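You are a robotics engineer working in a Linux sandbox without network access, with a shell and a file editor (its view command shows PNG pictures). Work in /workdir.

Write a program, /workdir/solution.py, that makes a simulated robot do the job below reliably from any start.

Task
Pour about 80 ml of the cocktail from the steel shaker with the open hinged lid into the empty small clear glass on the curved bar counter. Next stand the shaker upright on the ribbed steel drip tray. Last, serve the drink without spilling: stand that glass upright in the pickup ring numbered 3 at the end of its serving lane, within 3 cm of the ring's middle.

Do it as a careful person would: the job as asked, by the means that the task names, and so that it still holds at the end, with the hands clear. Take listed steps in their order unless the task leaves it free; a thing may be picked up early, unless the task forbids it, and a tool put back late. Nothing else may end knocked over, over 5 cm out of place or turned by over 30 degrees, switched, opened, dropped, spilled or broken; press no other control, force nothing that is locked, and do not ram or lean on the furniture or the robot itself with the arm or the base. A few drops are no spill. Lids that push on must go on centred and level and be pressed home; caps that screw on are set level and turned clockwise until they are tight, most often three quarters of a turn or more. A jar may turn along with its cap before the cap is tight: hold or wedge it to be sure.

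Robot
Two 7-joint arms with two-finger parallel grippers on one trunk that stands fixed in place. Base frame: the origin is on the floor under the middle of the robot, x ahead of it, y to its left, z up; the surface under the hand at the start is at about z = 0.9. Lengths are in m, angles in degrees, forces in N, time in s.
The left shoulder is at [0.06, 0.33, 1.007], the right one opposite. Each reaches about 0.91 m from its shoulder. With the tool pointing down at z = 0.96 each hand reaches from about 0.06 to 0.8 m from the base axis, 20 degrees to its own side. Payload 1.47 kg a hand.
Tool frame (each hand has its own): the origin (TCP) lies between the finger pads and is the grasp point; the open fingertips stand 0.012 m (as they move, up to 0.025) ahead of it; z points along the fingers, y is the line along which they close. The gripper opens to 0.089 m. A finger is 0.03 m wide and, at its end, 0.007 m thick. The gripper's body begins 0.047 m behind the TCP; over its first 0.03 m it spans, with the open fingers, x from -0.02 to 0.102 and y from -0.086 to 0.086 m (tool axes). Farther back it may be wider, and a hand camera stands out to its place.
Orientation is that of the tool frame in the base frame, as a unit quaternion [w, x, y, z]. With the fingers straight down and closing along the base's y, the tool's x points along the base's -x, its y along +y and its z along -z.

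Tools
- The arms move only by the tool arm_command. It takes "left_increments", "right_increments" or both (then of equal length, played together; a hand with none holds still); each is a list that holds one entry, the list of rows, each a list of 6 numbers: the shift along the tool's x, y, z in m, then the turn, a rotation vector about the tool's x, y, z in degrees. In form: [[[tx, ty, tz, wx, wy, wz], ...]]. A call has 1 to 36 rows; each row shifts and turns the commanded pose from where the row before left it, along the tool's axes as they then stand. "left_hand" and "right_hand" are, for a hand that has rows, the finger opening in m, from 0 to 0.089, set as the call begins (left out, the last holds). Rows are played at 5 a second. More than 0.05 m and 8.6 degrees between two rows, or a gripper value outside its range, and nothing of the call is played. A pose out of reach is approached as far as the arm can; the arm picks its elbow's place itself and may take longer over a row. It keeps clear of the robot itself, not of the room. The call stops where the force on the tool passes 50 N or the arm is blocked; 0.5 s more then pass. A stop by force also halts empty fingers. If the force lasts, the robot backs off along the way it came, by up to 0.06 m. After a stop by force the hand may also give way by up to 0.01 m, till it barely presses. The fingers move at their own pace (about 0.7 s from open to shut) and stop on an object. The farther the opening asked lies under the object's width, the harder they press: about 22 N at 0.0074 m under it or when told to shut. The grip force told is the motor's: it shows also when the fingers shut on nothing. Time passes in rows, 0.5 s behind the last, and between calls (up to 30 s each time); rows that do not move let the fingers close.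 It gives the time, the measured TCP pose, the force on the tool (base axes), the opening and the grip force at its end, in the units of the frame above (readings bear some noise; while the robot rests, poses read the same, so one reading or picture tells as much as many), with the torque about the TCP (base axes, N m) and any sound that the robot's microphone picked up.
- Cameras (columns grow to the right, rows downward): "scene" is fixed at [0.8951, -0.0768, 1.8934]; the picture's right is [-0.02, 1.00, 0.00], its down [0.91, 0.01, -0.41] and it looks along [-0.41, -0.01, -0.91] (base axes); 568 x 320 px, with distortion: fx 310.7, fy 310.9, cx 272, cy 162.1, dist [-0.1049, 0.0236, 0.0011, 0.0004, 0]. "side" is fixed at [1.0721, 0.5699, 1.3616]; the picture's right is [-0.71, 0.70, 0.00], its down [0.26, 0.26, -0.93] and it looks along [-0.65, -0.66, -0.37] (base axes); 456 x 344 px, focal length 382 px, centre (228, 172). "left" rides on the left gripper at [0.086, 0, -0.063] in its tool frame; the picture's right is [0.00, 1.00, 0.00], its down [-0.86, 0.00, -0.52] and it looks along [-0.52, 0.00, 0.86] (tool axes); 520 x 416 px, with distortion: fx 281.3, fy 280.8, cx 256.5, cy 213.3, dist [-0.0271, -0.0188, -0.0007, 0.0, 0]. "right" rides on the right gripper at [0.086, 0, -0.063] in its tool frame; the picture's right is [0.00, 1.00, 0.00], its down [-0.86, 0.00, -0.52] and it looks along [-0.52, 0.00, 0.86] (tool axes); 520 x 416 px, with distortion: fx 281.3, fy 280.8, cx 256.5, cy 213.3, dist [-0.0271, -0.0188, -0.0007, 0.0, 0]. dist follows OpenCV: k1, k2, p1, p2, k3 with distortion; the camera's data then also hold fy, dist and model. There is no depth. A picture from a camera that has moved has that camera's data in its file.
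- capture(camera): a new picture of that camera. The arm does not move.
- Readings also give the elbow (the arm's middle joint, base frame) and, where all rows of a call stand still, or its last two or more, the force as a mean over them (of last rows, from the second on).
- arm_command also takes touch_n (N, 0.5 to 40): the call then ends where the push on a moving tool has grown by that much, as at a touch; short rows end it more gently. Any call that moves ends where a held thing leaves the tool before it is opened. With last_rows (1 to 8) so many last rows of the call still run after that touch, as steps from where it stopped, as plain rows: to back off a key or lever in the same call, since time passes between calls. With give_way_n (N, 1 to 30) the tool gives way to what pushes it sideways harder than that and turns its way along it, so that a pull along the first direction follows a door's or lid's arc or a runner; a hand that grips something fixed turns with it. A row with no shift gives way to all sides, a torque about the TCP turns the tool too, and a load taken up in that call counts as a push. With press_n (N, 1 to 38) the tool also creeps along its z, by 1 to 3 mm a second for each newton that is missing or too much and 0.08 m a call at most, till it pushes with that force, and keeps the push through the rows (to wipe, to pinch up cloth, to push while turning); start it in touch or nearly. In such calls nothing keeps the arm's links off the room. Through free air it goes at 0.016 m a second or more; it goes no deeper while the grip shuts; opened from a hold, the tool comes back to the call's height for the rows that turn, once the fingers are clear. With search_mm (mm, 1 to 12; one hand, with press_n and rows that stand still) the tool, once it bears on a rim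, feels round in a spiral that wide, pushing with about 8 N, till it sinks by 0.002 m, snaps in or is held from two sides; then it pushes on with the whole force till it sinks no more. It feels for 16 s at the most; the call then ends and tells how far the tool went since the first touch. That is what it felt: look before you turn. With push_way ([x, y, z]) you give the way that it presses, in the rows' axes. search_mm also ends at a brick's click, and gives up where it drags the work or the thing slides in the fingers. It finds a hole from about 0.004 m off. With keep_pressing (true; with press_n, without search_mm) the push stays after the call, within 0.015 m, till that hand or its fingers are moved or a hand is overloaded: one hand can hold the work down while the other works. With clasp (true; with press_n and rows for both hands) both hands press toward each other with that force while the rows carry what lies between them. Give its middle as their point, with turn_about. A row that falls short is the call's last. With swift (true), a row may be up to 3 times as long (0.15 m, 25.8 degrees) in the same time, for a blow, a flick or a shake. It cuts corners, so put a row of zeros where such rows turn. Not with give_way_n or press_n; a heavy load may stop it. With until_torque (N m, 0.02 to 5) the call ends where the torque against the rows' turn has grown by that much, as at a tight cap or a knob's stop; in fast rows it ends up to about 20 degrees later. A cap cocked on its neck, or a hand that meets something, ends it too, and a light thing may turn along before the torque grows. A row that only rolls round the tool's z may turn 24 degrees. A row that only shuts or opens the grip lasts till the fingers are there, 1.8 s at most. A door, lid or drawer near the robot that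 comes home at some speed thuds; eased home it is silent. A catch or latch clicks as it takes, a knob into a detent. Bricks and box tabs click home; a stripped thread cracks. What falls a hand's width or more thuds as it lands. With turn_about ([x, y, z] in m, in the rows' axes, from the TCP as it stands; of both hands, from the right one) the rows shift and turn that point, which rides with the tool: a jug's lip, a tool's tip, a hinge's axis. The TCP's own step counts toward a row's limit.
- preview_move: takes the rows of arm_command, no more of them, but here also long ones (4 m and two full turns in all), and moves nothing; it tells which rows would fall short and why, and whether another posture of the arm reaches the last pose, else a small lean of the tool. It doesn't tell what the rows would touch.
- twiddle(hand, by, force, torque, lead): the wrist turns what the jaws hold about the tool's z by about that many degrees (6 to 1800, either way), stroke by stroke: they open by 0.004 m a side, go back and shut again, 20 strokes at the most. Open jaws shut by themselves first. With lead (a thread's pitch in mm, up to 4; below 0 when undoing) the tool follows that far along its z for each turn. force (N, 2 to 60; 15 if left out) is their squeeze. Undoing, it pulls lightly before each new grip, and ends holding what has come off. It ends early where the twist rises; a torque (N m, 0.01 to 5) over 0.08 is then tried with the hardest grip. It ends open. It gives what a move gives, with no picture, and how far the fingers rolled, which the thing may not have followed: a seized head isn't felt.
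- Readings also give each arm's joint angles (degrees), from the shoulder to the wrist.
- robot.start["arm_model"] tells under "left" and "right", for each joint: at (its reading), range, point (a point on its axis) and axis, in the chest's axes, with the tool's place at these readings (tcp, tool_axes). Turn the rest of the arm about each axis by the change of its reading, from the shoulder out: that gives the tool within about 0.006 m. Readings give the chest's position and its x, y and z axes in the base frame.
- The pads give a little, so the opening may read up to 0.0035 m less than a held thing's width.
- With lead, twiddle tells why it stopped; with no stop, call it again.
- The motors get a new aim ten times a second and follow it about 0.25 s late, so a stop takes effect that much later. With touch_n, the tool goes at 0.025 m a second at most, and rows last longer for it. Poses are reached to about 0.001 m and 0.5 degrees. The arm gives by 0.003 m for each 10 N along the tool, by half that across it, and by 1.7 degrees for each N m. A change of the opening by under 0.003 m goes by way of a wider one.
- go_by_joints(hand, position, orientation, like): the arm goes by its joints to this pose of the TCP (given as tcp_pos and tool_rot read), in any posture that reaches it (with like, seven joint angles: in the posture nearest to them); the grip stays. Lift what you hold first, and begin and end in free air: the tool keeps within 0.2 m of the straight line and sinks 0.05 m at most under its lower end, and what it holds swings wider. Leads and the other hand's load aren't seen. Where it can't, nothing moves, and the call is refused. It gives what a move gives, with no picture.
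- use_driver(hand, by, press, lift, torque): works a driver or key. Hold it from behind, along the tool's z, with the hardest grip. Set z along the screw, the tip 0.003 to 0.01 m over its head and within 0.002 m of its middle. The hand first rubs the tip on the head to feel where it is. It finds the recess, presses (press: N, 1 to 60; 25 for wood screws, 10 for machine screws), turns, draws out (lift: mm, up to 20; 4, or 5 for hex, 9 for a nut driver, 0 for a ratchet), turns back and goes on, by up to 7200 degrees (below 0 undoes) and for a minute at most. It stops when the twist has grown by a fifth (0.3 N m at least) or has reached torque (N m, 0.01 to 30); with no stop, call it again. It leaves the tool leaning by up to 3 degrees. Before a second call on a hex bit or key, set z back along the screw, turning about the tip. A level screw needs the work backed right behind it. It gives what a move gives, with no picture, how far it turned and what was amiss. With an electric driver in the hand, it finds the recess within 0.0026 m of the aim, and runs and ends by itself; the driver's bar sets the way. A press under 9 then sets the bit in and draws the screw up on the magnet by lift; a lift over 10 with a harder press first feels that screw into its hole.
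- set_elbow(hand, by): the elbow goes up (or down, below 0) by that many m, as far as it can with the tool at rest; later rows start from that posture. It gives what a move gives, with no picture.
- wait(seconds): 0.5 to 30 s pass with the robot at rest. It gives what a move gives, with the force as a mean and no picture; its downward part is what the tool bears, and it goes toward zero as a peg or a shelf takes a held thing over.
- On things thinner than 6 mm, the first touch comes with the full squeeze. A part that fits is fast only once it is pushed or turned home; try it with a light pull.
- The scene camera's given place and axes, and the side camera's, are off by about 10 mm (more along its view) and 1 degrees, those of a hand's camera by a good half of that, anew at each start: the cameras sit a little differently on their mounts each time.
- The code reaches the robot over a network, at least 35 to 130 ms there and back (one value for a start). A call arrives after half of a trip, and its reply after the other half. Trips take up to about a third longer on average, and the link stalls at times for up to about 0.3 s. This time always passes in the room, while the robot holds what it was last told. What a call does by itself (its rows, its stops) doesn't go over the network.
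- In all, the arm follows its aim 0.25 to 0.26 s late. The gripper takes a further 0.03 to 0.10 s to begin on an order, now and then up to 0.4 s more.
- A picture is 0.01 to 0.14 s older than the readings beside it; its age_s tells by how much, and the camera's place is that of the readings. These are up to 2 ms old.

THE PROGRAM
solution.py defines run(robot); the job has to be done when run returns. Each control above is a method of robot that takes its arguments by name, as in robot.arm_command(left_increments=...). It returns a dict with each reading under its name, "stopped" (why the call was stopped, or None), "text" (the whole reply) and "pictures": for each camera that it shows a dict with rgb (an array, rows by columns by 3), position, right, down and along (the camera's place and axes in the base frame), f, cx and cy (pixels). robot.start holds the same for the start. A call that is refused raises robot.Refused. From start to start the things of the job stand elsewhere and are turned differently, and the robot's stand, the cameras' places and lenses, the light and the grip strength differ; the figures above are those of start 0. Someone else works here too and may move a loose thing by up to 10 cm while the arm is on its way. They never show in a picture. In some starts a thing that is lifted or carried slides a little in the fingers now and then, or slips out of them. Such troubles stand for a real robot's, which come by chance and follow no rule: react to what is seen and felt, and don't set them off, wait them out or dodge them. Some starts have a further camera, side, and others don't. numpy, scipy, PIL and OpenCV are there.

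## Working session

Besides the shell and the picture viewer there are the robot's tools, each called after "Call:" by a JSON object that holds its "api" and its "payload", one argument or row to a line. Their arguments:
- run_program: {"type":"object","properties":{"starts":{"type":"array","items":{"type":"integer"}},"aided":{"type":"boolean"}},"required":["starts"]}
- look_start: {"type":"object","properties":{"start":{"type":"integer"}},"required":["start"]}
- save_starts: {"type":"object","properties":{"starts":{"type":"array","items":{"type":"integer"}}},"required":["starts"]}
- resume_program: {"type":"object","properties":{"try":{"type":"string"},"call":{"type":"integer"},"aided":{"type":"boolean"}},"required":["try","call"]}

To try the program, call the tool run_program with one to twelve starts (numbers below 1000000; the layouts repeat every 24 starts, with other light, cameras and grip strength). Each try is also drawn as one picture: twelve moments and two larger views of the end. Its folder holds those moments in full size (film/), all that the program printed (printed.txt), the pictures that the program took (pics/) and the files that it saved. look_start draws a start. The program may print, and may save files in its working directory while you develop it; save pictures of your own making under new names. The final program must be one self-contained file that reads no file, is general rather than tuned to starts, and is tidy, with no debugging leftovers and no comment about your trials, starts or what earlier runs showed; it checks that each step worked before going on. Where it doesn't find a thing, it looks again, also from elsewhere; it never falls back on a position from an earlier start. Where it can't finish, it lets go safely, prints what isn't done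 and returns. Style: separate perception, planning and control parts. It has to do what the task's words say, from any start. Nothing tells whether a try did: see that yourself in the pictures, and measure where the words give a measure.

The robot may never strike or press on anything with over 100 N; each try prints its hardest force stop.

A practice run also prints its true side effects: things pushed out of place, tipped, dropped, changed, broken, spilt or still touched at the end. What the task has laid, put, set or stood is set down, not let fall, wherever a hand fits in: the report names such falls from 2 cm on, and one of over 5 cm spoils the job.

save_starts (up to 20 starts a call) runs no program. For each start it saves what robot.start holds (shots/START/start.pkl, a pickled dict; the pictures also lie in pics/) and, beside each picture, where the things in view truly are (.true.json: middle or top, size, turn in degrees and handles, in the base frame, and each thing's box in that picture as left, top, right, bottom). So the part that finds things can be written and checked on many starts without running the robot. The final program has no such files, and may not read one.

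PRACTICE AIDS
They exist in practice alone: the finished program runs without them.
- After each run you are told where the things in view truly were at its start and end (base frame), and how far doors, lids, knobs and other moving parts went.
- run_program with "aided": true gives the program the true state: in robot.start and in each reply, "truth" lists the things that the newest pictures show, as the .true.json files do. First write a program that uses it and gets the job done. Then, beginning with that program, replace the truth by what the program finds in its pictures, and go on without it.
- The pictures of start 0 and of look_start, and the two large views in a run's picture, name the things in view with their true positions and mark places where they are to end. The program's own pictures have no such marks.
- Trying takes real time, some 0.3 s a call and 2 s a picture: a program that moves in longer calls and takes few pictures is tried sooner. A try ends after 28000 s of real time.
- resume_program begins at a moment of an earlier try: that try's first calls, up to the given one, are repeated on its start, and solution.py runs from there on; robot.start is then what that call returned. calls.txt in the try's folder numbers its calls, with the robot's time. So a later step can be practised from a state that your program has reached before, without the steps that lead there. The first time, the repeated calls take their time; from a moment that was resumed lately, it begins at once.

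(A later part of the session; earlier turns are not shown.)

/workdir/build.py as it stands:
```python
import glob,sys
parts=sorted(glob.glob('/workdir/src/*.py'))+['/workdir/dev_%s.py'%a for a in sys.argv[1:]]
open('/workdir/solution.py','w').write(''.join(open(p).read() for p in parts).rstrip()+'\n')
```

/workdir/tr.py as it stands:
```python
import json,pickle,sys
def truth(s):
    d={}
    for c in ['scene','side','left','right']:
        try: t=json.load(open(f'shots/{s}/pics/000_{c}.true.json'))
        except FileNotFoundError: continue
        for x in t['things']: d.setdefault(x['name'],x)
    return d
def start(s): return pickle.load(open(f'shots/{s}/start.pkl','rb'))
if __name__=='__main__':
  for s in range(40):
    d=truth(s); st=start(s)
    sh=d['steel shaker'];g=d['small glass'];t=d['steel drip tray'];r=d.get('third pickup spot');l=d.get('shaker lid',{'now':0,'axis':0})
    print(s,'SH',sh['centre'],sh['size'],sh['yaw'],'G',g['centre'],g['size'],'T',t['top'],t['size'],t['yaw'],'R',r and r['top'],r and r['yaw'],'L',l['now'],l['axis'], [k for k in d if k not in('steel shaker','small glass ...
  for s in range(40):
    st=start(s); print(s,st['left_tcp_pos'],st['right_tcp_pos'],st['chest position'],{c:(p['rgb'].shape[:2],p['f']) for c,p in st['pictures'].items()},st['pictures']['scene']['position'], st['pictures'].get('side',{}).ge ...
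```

```bash
cd /workdir && cat src/f_job.py; cat mock.py
```

```text
# ======================================================================================
# The job
# ======================================================================================

MOVED = 0.02                    # a thing this far from where it was seen has been moved
FEEL_N = 3.0                    # a touch of this force stops a hand that nears a thing
MOST_ATTEMPTS = 12
TARE_SECONDS = 45.0             # the full shaker is weighed this long
SHORT_OF_RING = 0.007           # the glass is aimed this far before the ring's middle, at the lane's very end
# Views over the counter: the target's x and y, yaw and downward angle; mirrored for the right hand.
SURVEY = [(0.77, 0.30, 3.0, 60.0), (0.77, 0.02, -25.0, 60.0), (0.56, 0.02, -38.0, 68.0)]
SURVEY_AGAIN = [(0.9, 0.45, 15.0, 58.0), (0.9, 0.14, -10.0, 60.0), (0.66, 0.16, -20.0, 75.0), (0.56, 0.36, 10.0, 80.0)]


class Job:
    def __init__(self, robot):
        self.link = Link(robot)
        self.hands = {name: Hand(self.link, arm) for name, arm in ARMS.items()}
        self.sight = Sight()
        self.room = Room(unseen_z=TALLEST_Z)
        self.planner = None

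    # ---- the steps in their order ----

    def do(self):
        pictures = self.link.readings["pictures"]
        self.survey([self.shot_of(hand, pictures[name]) for name, hand in self.hands.items()], [SURVEY, SURVEY_AGAIN])
        self.planner = Planner([ring[:3, 3] for ring in self.sight.rings],
                               transform(self.sight.ring, [(-SHORT_OF_RING, 0.0, 0.0)])[0])
        self.achieve(Planner.pouring, self.drink_is_poured)
        self.achieve(Planner.stowing, self.shaker_is_on_tray)
        self.achieve(Planner.serving, self.glass_is_in_ring)

    def achieve(self, plan, done):
        step = setback = None
        for _ in range(MOST_ATTEMPTS):
            try:
                if setback is not None:
                    self.recover(step, setback)
                if done():
                    return
                step, setback = next(iter(plan(self.planner, self.room)), None), None
                if step is None:
                    raise Trouble("neither arm has a way to do the next step")
                self.perform(step)
            except Setback as error:
                print(f"Setback: {error}.")
                setback = error
        raise Trouble("a step failed time after time")

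    def drink_is_poured(self):
        return self.room.drink_ml > DRINK_ML - 12.0

    def shaker_is_on_tray(self):
        return self.room.shaker is not None and self.room.tray_overlap(self.room.shaker[:3, 3]) > SHAKER.foot_radius + 0.005

    def glass_is_in_ring(self):
        return self.room.glass is not None and distance(self.room.glass[:3, 3], self.planner.ring) < 0.013

    def undone(self):
        checks = {"pouring the drink": self.drink_is_poured, "standing the shaker on the tray": self.shaker_is_on_tray,
                  f"serving the glass in ring {RING_NUMBER}": self.glass_is_in_ring}
        return [step for step, done in checks.items() if self.planner is None or not done()]

    def wind_up(self):
        """Stand down what is still held, and take both hands out of the way."""
        for hand in self.hands.values():
            with suppress(Setback):
                self.free_hand(hand)
            if hand.holds:
                with suppress(Setback):
                    self.put_down(hand)
        for hand in self.hands.values():
            if not hand.holds:
                with suppress(Setback):
                    self.park(hand)

    # ---- moving an empty hand ----

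    def partner(self, hand):
        return self.hands[other(hand.arm).name]

    def standing_things(self):
        return replace(self.room, **{hand.load.name: None for hand in self.hands.values() if hand.load})

    def room_of(self, hand):
        return replace(self.standing_things(), other_arm=self.partner(hand).balls)

    def try_transit(self, hand, goal):
        def arrived():
            return span(hand.pose, hand.arm.pose(goal), 0.015, 4.0) < 1

        if arrived() and np.abs(hand.posture - goal).max() < 0.3:
            return True
        failures = 0
        for _ in range(8):
            bows = random_bows(failures) if failures else PLAIN_BOWS
            way = plan_transit(hand.arm, hand.posture, goal, self.room_of(hand), bows)
            failures += way is None or not hand.go_through(way)
            if arrived() or failures > 2:
                break
        return arrived()

    def transit(self, hand, goal):
        by_way_of = easy_posture(hand.arm, make_pose([0.48, 0.33 * hand.arm.side, 1.36], tool_axes(0.0, 35.0)))
        if not (self.try_transit(hand, goal) or self.try_transit(hand, by_way_of) and self.try_transit(hand, goal)):
            raise NoWay(f"the {hand.name} arm has no free way")

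    def park(self, hand):
        self.transit(hand, parked(hand.arm))

    # ---- looking ----

    def shot(self, hand):
        return self.shot_of(hand, self.link.call("capture", camera=hand.name)["pictures"][hand.name])

    def shot_of(self, hand, picture):
        return Shot(hand.name, picture, self.partner(hand).balls)

    def look_over(self, places):
        """Shots of the counter from both hands."""
        shots = []
        for hand in self.hands.values():
            with suppress(NoWay):
                self.park(self.partner(hand))
            for x, y, yaw, down in places:
                target, reach = np.array([x, y * hand.arm.side, COUNTER_Z]), 0.46 / np.sin(np.radians(down))
                goal = easy_posture(hand.arm, view_pose(target, yaw * hand.arm.side, down, reach))
                if goal is not None and self.try_transit(hand, goal):
                    shots.append(self.shot(hand))
        return shots

    def survey(self, shots, rounds):
        """Find all things anywhere on the counter, with further rounds of views while one is missing."""
        self.room = replace(self.room, unseen_z=TALLEST_Z)
        for places in rounds:
            shots += self.look_over(places)
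            room = self.sight.survey(shots, self.room.drink_ml)
            found = {"shaker": room.shaker, "glass": room.glass, "tray": room.tray, "ring": self.sight.ring}
            missing = [name for name, pose in found.items() if pose is None]
            if not missing:
                self.room = room
                return
        self.room = replace(self.room, shaker=room.shaker, glass=room.glass)
        raise Trouble("not found: " + ", ".join(missing))

    def place_of(self, thing):
        return getattr(self.room, thing.name)[:3, 3]

    def locate(self, thing, shot):
        """Look for a thing near where it stood, and note where it is. Gives the score, None if its place is hidden."""
        pose, score = self.sight.find(thing, shot, self.standing_things())
        if score < CLEAR_SCORE and not self.sight.shows_place(thing, shot, self.standing_things()):
            return None
        if score > FAINT_SCORE:
            self.room = self.room.having(thing, pose)
        return score

    def look_at(self, thing, shot):
        """Find a thing again, and tell how far it is from where it stood."""
        before = self.place_of(thing)
        if (self.locate(thing, shot) or 0.0) <= FAINT_SCORE:
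            raise Lost(thing.name)
        return distance(before, self.place_of(thing))

    def watch(self, hand, thing, route, legs):
        """Look at a thing with the free hand, from out of the way of the other arm's coming legs."""
        worker = self.partner(hand)
        first, whole = (postures_along(worker.arm, worker.posture[None],
                                       np.array([sum((route.legs[name] for name in names), [])]))[0][0]
                        for names in (legs[:1], legs))
        moments = (worker.posture, worker.posture, first[-1], whole[(len(first) + len(whole)) // 2])
        screens = [ball_list(worker.arm, q, worker.load, worker.grip) for q in moments]
        swept = ball_list(worker.arm, np.vstack([worker.posture, whole[::2], whole[-1]]), worker.load, worker.grip)
        room = replace(self.room_of(hand), other_arm=swept)
        pose, scores = getattr(room, thing.name), []
        for goal in islice(plan_looks(hand.arm, hand.posture, outline_points(thing, pose), room, screens), 4):
            if self.try_transit(hand, goal) and room_margin(hand.arm, hand.posture, room) > LEAST_MARGIN:
                score = self.locate(thing, self.shot(hand))
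                scores += [] if score is None else [score]
                if max(scores, default=0.0) > CLEAR_SCORE:
                    break
        if scores and max(scores) <= FAINT_SCORE:
            raise Lost(thing.name)
        if room_margin(hand.arm, hand.posture, room) < LEAST_MARGIN:
            self.park(hand)
        return distance(pose[:3, 3], self.place_of(thing))

    def has_moved(self, thing, hand):
        """A further look, which the working arm may block."""
        before = self.place_of(thing)
        score = self.locate(thing, self.shot(hand))
        return score is not None and (score < 0.0 or distance(before, self.place_of(thing)) > MOVED)

    # ---- one step: pick up, pour if so told, put down ----

    def perform(self, step):
        hand, vessel = self.hands[step.route.arm.name], step.vessel
        self.park(self.partner(hand))
        self.transit(hand, step.route.first)
        self.approach(hand, step)
        self.pick_up(hand, vessel)
        if step.pours:
            self.pour(hand, step)
        self.carry(hand, step)
        self.put_down(hand)
        self.look_at(vessel, self.shot(hand))

    def plan_on(self, routes, step, room, pours):
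        goals = tray_goals(self.room.tray) if step.to_tray else step.goals
        routes = continue_step(routes, step.vessel, goals, replace(room, other_arm=None), pours)
        if not routes:
            raise NoWay(f"the arm has no way on with the {step.vessel.name}")
        return routes[0]

    def plan_holding(self, hand, step, pours):
        return self.plan_on([Route(hand.arm, hand.posture, hand.posture, hand.grip)], step, self.room_of(hand), pours)

    def confirm(self, vessel, hand, leeway=MOVED):
        """See that the vessel still stands in its place, and that the other one has not come in the way."""
        shot, neighbour = self.shot(hand), fellow(vessel)
        if self.look_at(vessel, shot) > leeway:
            raise Setback(f"the {vessel.name} has been moved")
        pose, score = self.sight.find(neighbour, shot, self.room)
        if score > CLEAR_SCORE and distance(pose[:3, 3], self.place_of(neighbour)) > 1.5 * MOVED:
            self.room = self.room.having(neighbour, pose)
            raise Setback(f"the {neighbour.name} has been moved")

    def approach(self, hand, step):
        """Come down before the vessel and bring the open fingers round it, looking and feeling on the way."""
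        vessel = step.vessel
        self.confirm(vessel, hand)
        room = self.room_of(hand)
        route = self.plan_on(plan_pick_from(hand.arm, hand.posture, vessel, room), step, room, step.pours)
        above, before, grasp = route.legs["in"]
        hand.move([above], STEADY)
        stages = int(np.ceil((above[2, 3] - before[2, 3]) / 0.058))
        for stage in range(1, stages + 1):
            self.confirm(vessel, hand)
            hand.move([blend(above, before, np.array(stage / stages))], STEADY, touch_n=FEEL_N)
        ahead = heading(yaw_of(grasp))
        for back, leeway in ((0.045, MOVED), (0.0, 0.01)):
            self.confirm(vessel, hand, leeway)
            tool = vessel.grasp_pose(getattr(self.room, vessel.name), yaw_of(grasp))
            in_line = shifted(tool, ahead * ((hand.pose[:3, 3] - tool[:3, 3]) @ ahead))
            hand.move([in_line, shifted(tool, -back * ahead)], GENTLE, touch_n=FEEL_N)

    def pick_up(self, hand, vessel):
        pose = getattr(self.room, vessel.name)
        hand.grasp(vessel, np.linalg.inv(hand.pose) @ pose)
        hand.move([shifted(hand.pose, UP * (LIFTED_Z - pose[2, 3]))], GENTLE)
        self.check_grip(hand)

    def seen_grip(self, hand):
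        return self.sight.held(hand.load, self.shot(hand), hand.grip, self.room.drink_ml)

    def check_grip(self, hand, keep=False):
        """See how the vessel sits in the fingers. With keep, the known grip stays as long as it sits well."""
        seen, proper = self.seen_grip(hand), np.linalg.inv(hand.load.grasp_pose(np.eye(4), 0.0))
        lean = np.degrees(np.arccos(min(seen[:3, 2] @ proper[:3, 2], 1.0)))
        slid = lean > 9.0 or abs((seen[:3, 3] - proper[:3, 3]) @ proper[:3, 2]) > 0.011
        if not keep:
            hand.grip = seen
        if slid:
            raise Setback(f"the {hand.load.name} has slid in the fingers")

    def pour(self, hand, step):
        """Bring the shaker to the glass and pour. The aim lies between where two looks saw the glass."""
        watcher = self.partner(hand)
        for _ in range(4):
            if distance(self.place_of(GLASS), self.planner.ring) < 0.05:
                raise Setback("the empty glass stands in its ring")
            route = self.plan_holding(hand, step, pours=True)
            if self.watch(watcher, GLASS, route, ("bring", "tip")) > MOVED:
                continue
            hand.move(route.legs["bring"], STEADY)
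            gauge = PourGauge(hand.weigh(TARE_SECONDS), TARE_SECONDS, self.room.drink_ml)
            self.check_grip(hand)
            if self.has_moved(GLASS, watcher):
                continue
            aim = make_pose((route.pour.glass[:3, 3] + self.place_of(GLASS)) / 2)
            if self.tip(Pourer(hand, replace(route.pour, glass=aim), gauge)):
                self.check_grip(hand)
                return
        raise Setback("the glass does not stay in its place")

    def tip(self, pourer):
        """Pour, unless the glass is moved in the last moment; the shaker comes back upright in any case."""
        hand, watcher, gauge = pourer.hand, self.partner(pourer.hand), pourer.gauge
        try:
            pourer.tip_to(50.0)
            if self.has_moved(GLASS, watcher):
                return False
            while not pourer.finished:
                self.check_grip(hand, keep=True)
                pourer.add_portion()
                level = self.sight.level(self.shot(watcher), self.standing_things(), gauge.poured)
                if level is not None and gauge.poured > 30.0:
                    gauge.note_level(level)
        finally:
            self.room = replace(self.room, drink_ml=gauge.poured)
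            pourer.tip_to(0.0)
        if not self.drink_is_poured():
            raise Trouble("the shaker gives no more")
        return True

    def carry(self, hand, step):
        watcher = self.partner(hand)
        for _ in range(4):
            route = self.plan_holding(hand, step, pours=False)
            if step.to_tray and self.watch(watcher, TRAY, route, ("carry", "lower", "leave")) > MOVED:
                continue
            hand.move(route.legs["carry"], STEADY)
            self.check_grip(hand)
            if not (step.to_tray and self.has_moved(TRAY, watcher)):
                return
        raise Setback("the tray does not stay in its place")

    def put_down(self, hand):
        """Lower the load until it stands, let go, and draw back."""
        vessel = hand.load
        if not any(hand.lower_to_touch((hand.pose @ hand.grip)[2, 3] - self.rest_of(hand)[2, 3]) for _ in range(3)):
            raise Setback(f"the {vessel.name} met no surface")
        self.let_go(hand)
        self.draw_back(hand, vessel)

    def rest_of(self, hand):
        """Where the load would stand, right below where it is."""
        pose = hand.pose @ hand.grip
        return standing(pose[:3, 3], azimuth_of(pose[:3, 0]), self.room.feet_at(pose[None, :3, 3])[0, 2])

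    def let_go(self, hand):
        self.room = self.room.having(hand.load, self.rest_of(hand))
        hand.let_go()

    def draw_back(self, hand, vessel):
        """Take the open hand away from the vessel, and up."""
        tool = hand.pose
        ahead = heading(yaw_of(tool))
        pose = getattr(self.room, vessel.name)
        back = standoff(vessel, pose, yaw_of(tool)) - max((pose[:3, 3] - tool[:3, 3]) @ ahead - vessel.grip_short, 0.0)
        if back > 0.005 and tool[2, 3] < COUNTER_Z + vessel.grip_height + 0.045:
            hand.move([shifted(tool, -ahead * back)], GENTLE)
        hand.move([shifted(hand.pose, UP * (HOVER_Z - hand.pose[2, 3]))], STEADY)

    # ---- after a setback ----

    def recover(self, step, setback):
        """Get back to empty hands in free air and a known room."""
        hand, vessel = self.hands[step.route.arm.name], step.vessel
        self.free_hand(hand)
        if hand.pose[2, 3] < HOVER_Z - 0.02:
            self.draw_back(hand, vessel)
        if isinstance(setback, (NoWay, Lost)):
            self.planner.shun(step)
        if not isinstance(setback, Lost) or setback.name == vessel.name:
            with suppress(Lost):
                self.look_at(vessel, self.shot(hand))
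                return
        self.survey([], [SURVEY + SURVEY_AGAIN])

    def free_hand(self, hand):
        """Stand the load down where it is or at a free spot nearby."""
        vessel = hand.load
        if hand.holds:
            hand.grip = self.seen_grip(hand)
            place = self.rest_of(hand)[:3, 3]
            on_tray = vessel is SHAKER and self.drink_is_poured() and self.room.tray_overlap(place) > 0.04
            if not (on_tray or is_free(place, self.room, vessel)):
                self.park(self.partner(hand))
                spots = free_spots(self.room, self.planner.rings, vessel, place)[:6]
                for route in plan_place([Route(hand.arm, hand.posture, hand.posture, hand.grip)], vessel, spots,
                                        self.room_of(hand), count=1):
                    hand.move(route.legs["carry"], STEADY)
            self.put_down(hand)
        elif vessel is not None:
            self.let_go(hand)
            self.draw_back(hand, vessel)


def run(robot):
    job = Job(robot)
    try:
        job.do()
    except (Trouble, Setback) as trouble:
        print(f"Stopped: {trouble}.")
    job.wind_up()
    undone = job.undone()
    print("Not done: " + "; ".join(undone) + "." if undone else f"Done: {job.room.drink_ml:.0f} ml served.")
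"""kinematic stand-in robot for dry runs: python mock.py starts..."""
import sys,copy,time,os
import numpy as np
from tr import truth,start
G={};exec(compile(open('solution.py').read(),'solution.py','exec'),G);globals().update({k:v for k,v in G.items() if not k.startswith('__')})
os.chdir('/workdir')
class Mock:
    class Refused(Exception): pass
    def __init__(s,n,moves=()):
        st=start(n);d=truth(n);s.d=d;s.t=0;s.pics=st['pictures'];s.moves=list(moves);s.n=0
        s.q={h:np.radians(st[h+'_joint angles']) for h in ARMS};s.aim={h:ARMS[h].pose(s.q[h]) for h in ARMS};s.w={h:.089 for h in ARMS};s.held={h:None for h in ARMS}
        sh=d['steel shaker'];s.P={'shaker':standing(sh['centre'],sh['yaw']+90),'glass':standing(d['small glass']['centre']),'tray':standing(d['steel drip tray']['top'],0,.911)}
        s.vol=138.;s.worst=(1,);s.start=s.reply();s.start['pictures']=s.pics
    def reply(s,stopped=None,mean=0):
        r=dict(time_s=s.t,stopped=stopped,text='');s.n+=1
        for m in s.moves:
            if m[0]==s.n and not any(x and x[0].name==m[1] for x in s.held.values()): s.P[m[1]]=shifted(s.P[m[1]],np.array([*m[2],0]));print('  (moved',m,')')
        for h,a in ARMS.items():
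            P=a.pose(s.q[h]);w=0
            if s.held[h]: w=(2.19+s.vol*.00981) if s.held[h][0] is SHAKER else 1.33
            r.update({h+'_tcp_pos':P[:3,3].round(4).tolist(),h+'_tool_rot':np.roll(Rotation.from_matrix(P[:3,:3]).as_quat(),1).round(3).tolist(),h+'_joint angles':np.degrees(s.q[h]).round(1).tolist(),h+'_grip_width':s.w[h],h+'_contact_force':[0,0,-w+np.random.randn()*.5]})
            if mean: r[h+'_mean force']=[0,0,-w+np.random.randn()*.5/np.sqrt(10*mean)]
        T=lambda n,v,o:dict(name=n,centre=transform(s.P[v.name],[[0,0,v.height/2]])[0],yaw=azimuth_of(s.P[v.name][:3,0])-90,foot_top_z=[s.P[v.name][2,3],0])
        r['truth']=[T('steel shaker',SHAKER,0),T('small glass',GLASS,0),dict(name='steel drip tray',top=s.P['tray'][:3,3],yaw=-90),s.d['third pickup spot']]
        return r
    def surf(s,p): return .911 if np.all(np.abs(p[:2]-s.P['tray'][:2,3])<[.095,.08]) else .9
    def arm_command(s,touch_n=None,**k):
        h='left' if 'left_increments' in k else 'right';a=ARMS[h];rows=np.array(k[h+'_increments'][0]);assert len(rows)<=36
        assert np.linalg.norm(rows[:,:3],axis=1).max()<=.05 and np.linalg.norm(rows[:,3:],axis=1).max()<=8.6,rows
        if h+'_hand' in k:
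            s.w[h]=k[h+'_hand'];s.held[h]=None
            if s.w[h]<.05:
                for v in(SHAKER,GLASS):
                    if distance(s.aim[h][:3,3],s.P[v.name][:3,3])<.02: s.held[h]=(v,np.linalg.inv(s.aim[h])@s.P[v.name]);s.w[h]=v.grip_width
        for r in rows:
            s.aim[h]=s.aim[h]@make_pose(r[:3],Rotation.from_rotvec(np.radians(r[3:])).as_matrix());s.t+=max(.2,np.linalg.norm(r[:3])/.025 if touch_n else 0)
            q,m=a.follow(s.q[h][None],np.array([[s.aim[h]]*2]));s.q[h]=q[0,-1]
            o=other(a);room=Room(s.P['shaker'],s.P['glass'],s.P['tray'],ball_list(o,s.q[o.name],*(s.held[o.name] or (None,None))))
            for x in s.held.values():
                if x: room=room.without(x[0])
            near=None
            if s.held[h]:
                v,g=s.held[h];s.P[v.name]=s.aim[h]@g;near=GLASS if v is SHAKER else None
                if v is SHAKER: s.vol=min(s.vol,np.interp(np.degrees(np.arccos(min(1,s.P['shaker'][2,2]))),np.array(CAPACITY_TILTS)+(0 if rows.shape[0]!=4 or r is None else 9*(np.abs(r-rows[-1]).max()>0)),CAPACITY_ML))
            else:
                for v in(SHAKER,GLASS):
                    if distance(s.aim[h][:3,3],s.P[v.name][:3,3])<.1: near=v
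            m=room_margin(a,s.q[h],room,*(s.held[h] or (None,None)),near=near)
            if m<s.worst[0]: s.worst=(round(float(m),4),s.n,h)
            if touch_n and s.held[h] and s.P[v.name][2,3]<s.surf(s.P[v.name][:3,3]): s.t+=.5;return s.reply('touch')
        s.t+=.5;return s.reply()
    def wait(s,seconds): s.t+=seconds;return s.reply(mean=seconds)
    def capture(s,camera): return dict(pictures={camera:s.pics[camera]},truth=s.reply()['truth'])
    def go_by_joints(s,hand,position,orientation,like):
        h=hand;a=ARMS[h];o=other(a);q=np.radians(like);c=a.postures(a.pose(q),like[6]+np.array([-8,-4,0,4,8]));c=c[np.abs(c-q).max(1)<.2]
        if len(c): q=c[np.random.randint(len(c))]
        room=Room(s.P['shaker'],s.P['glass'],s.P['tray'],ball_list(o,s.q[o.name],*(s.held[o.name] or (None,None))))
        m=room_margin(a,np.linspace(s.q[h],q,10),room).min()
        if m<s.worst[0]: s.worst=(round(float(m),4),s.n,h,'joints')
        s.q[h]=q;s.aim[h]=a.pose(q);s.t+=1.6;return s.reply()
if __name__=='__main__':
    for n in map(int,sys.argv[1:]):
        print('== start',n);m=Mock(n);os.chdir('/tmp');run(m);os.chdir('/workdir');print('worst margin',m.worst,'poured %.0f'%(138-m.vol))
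```

```bash
cd /workdir && export OMP_NUM_THREADS=1 && python build.py aided rec && (timeout 500 python mock.py 19 7 > /tmp/m1.txt 2>&1 & timeout 500 python mock.py 8 0 > /tmp/m2.txt 2>&1; wait; cat /tmp/m1.txt /tmp/m2.txt)
```

```text
== start 19
t=34 call 28 step shaker left pours [ 0.454 -0.16   0.911] m 0.020
  gauge w0 360: expected 42, weighed 43 -> 43
  gauge w0 360: expected 62, weighed 56 -> 58
  gauge w0 360: expected 69, weighed 71 -> 71
  gauge w0 360: expected 76, weighed 69 -> 72
  gauge w0 360: expected 77, weighed 68 -> 72
  gauge w0 360: expected 77, weighed 72 -> 74
  gauge w0 360: expected 79, weighed 76 -> 78
t=315 call 116 step glass left  [0.785 0.124 0.9  ] m 0.044
Done: 78 ml served.
sim 370 s, real 23 s, cpu 22 s, 153 calls
worst margin (0.0206, 67, 'left') poured 73
== start 7
t=30 call 26 step shaker right pours [ 0.56  -0.344  0.911] m 0.018
  gauge w0 360: expected 42, weighed 44 -> 44
  gauge w0 360: expected 63, weighed 57 -> 58
  gauge w0 360: expected 70, weighed 55 -> 60
  gauge w0 360: expected 70, weighed 69 -> 69
  gauge w0 360: expected 75, weighed 73 -> 74
  gauge w0 360: expected 79, weighed 71 -> 75
  gauge w0 360: expected 80, weighed 75 -> 77
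t=307 call 109 step glass right  [0.835 0.024 0.9  ] m 0.020
Done: 77 ml served.
sim 362 s, real 23 s, cpu 17 s, 146 calls
worst margin (0.0152, 7, 'left', 'joints') poured 78
== start 8
t=34 call 28 step glass right  [0.68 0.18 0.9 ] m 0.033
t=77 call 57 step shaker left pours [ 0.708 -0.06   0.911] m 0.011
  gauge w0 364: expected 42, weighed 49 -> 48
  gauge w0 365: expected 65, weighed 55 -> 57
  gauge w0 365: expected 69, weighed 65 -> 66
  gauge w0 365: expected 73, weighed 61 -> 66
  gauge w0 365: expected 73, weighed 66 -> 69
  gauge w0 365: expected 75, weighed 79 -> 77
t=334 call 137 step glass left  [0.835 0.224 0.9  ] m 0.043
Done: 77 ml served.
sim 388 s, real 68 s, cpu 60 s, 174 calls
worst margin (0.017, 76, 'left') poured 70
== start 0
t=30 call 26 step glass right  [0.68 0.06 0.9 ] m 0.028
t=71 call 54 step shaker right pours [ 0.51  -0.231  0.911] m 0.020
  gauge w0 361: expected 42, weighed 26 -> 28
  gauge w0 361: expected 55, weighed 64 -> 63
  gauge w0 361: expected 72, weighed 68 -> 69
  gauge w0 361: expected 75, weighed 72 -> 73
  gauge w0 361: expected 78, weighed 74 -> 76
  gauge w0 361: expected 81, weighed 85 -> 83
t=327 call 134 step glass left  [0.785 0.124 0.9  ] m 0.044
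Done: 83 ml served.
sim 378 s, real 40 s, cpu 40 s, 170 calls
worst margin (0.0205, 119, 'right') poured 76
```

```bash
cd /workdir && python build.py rec
```

```text
(no output)
```

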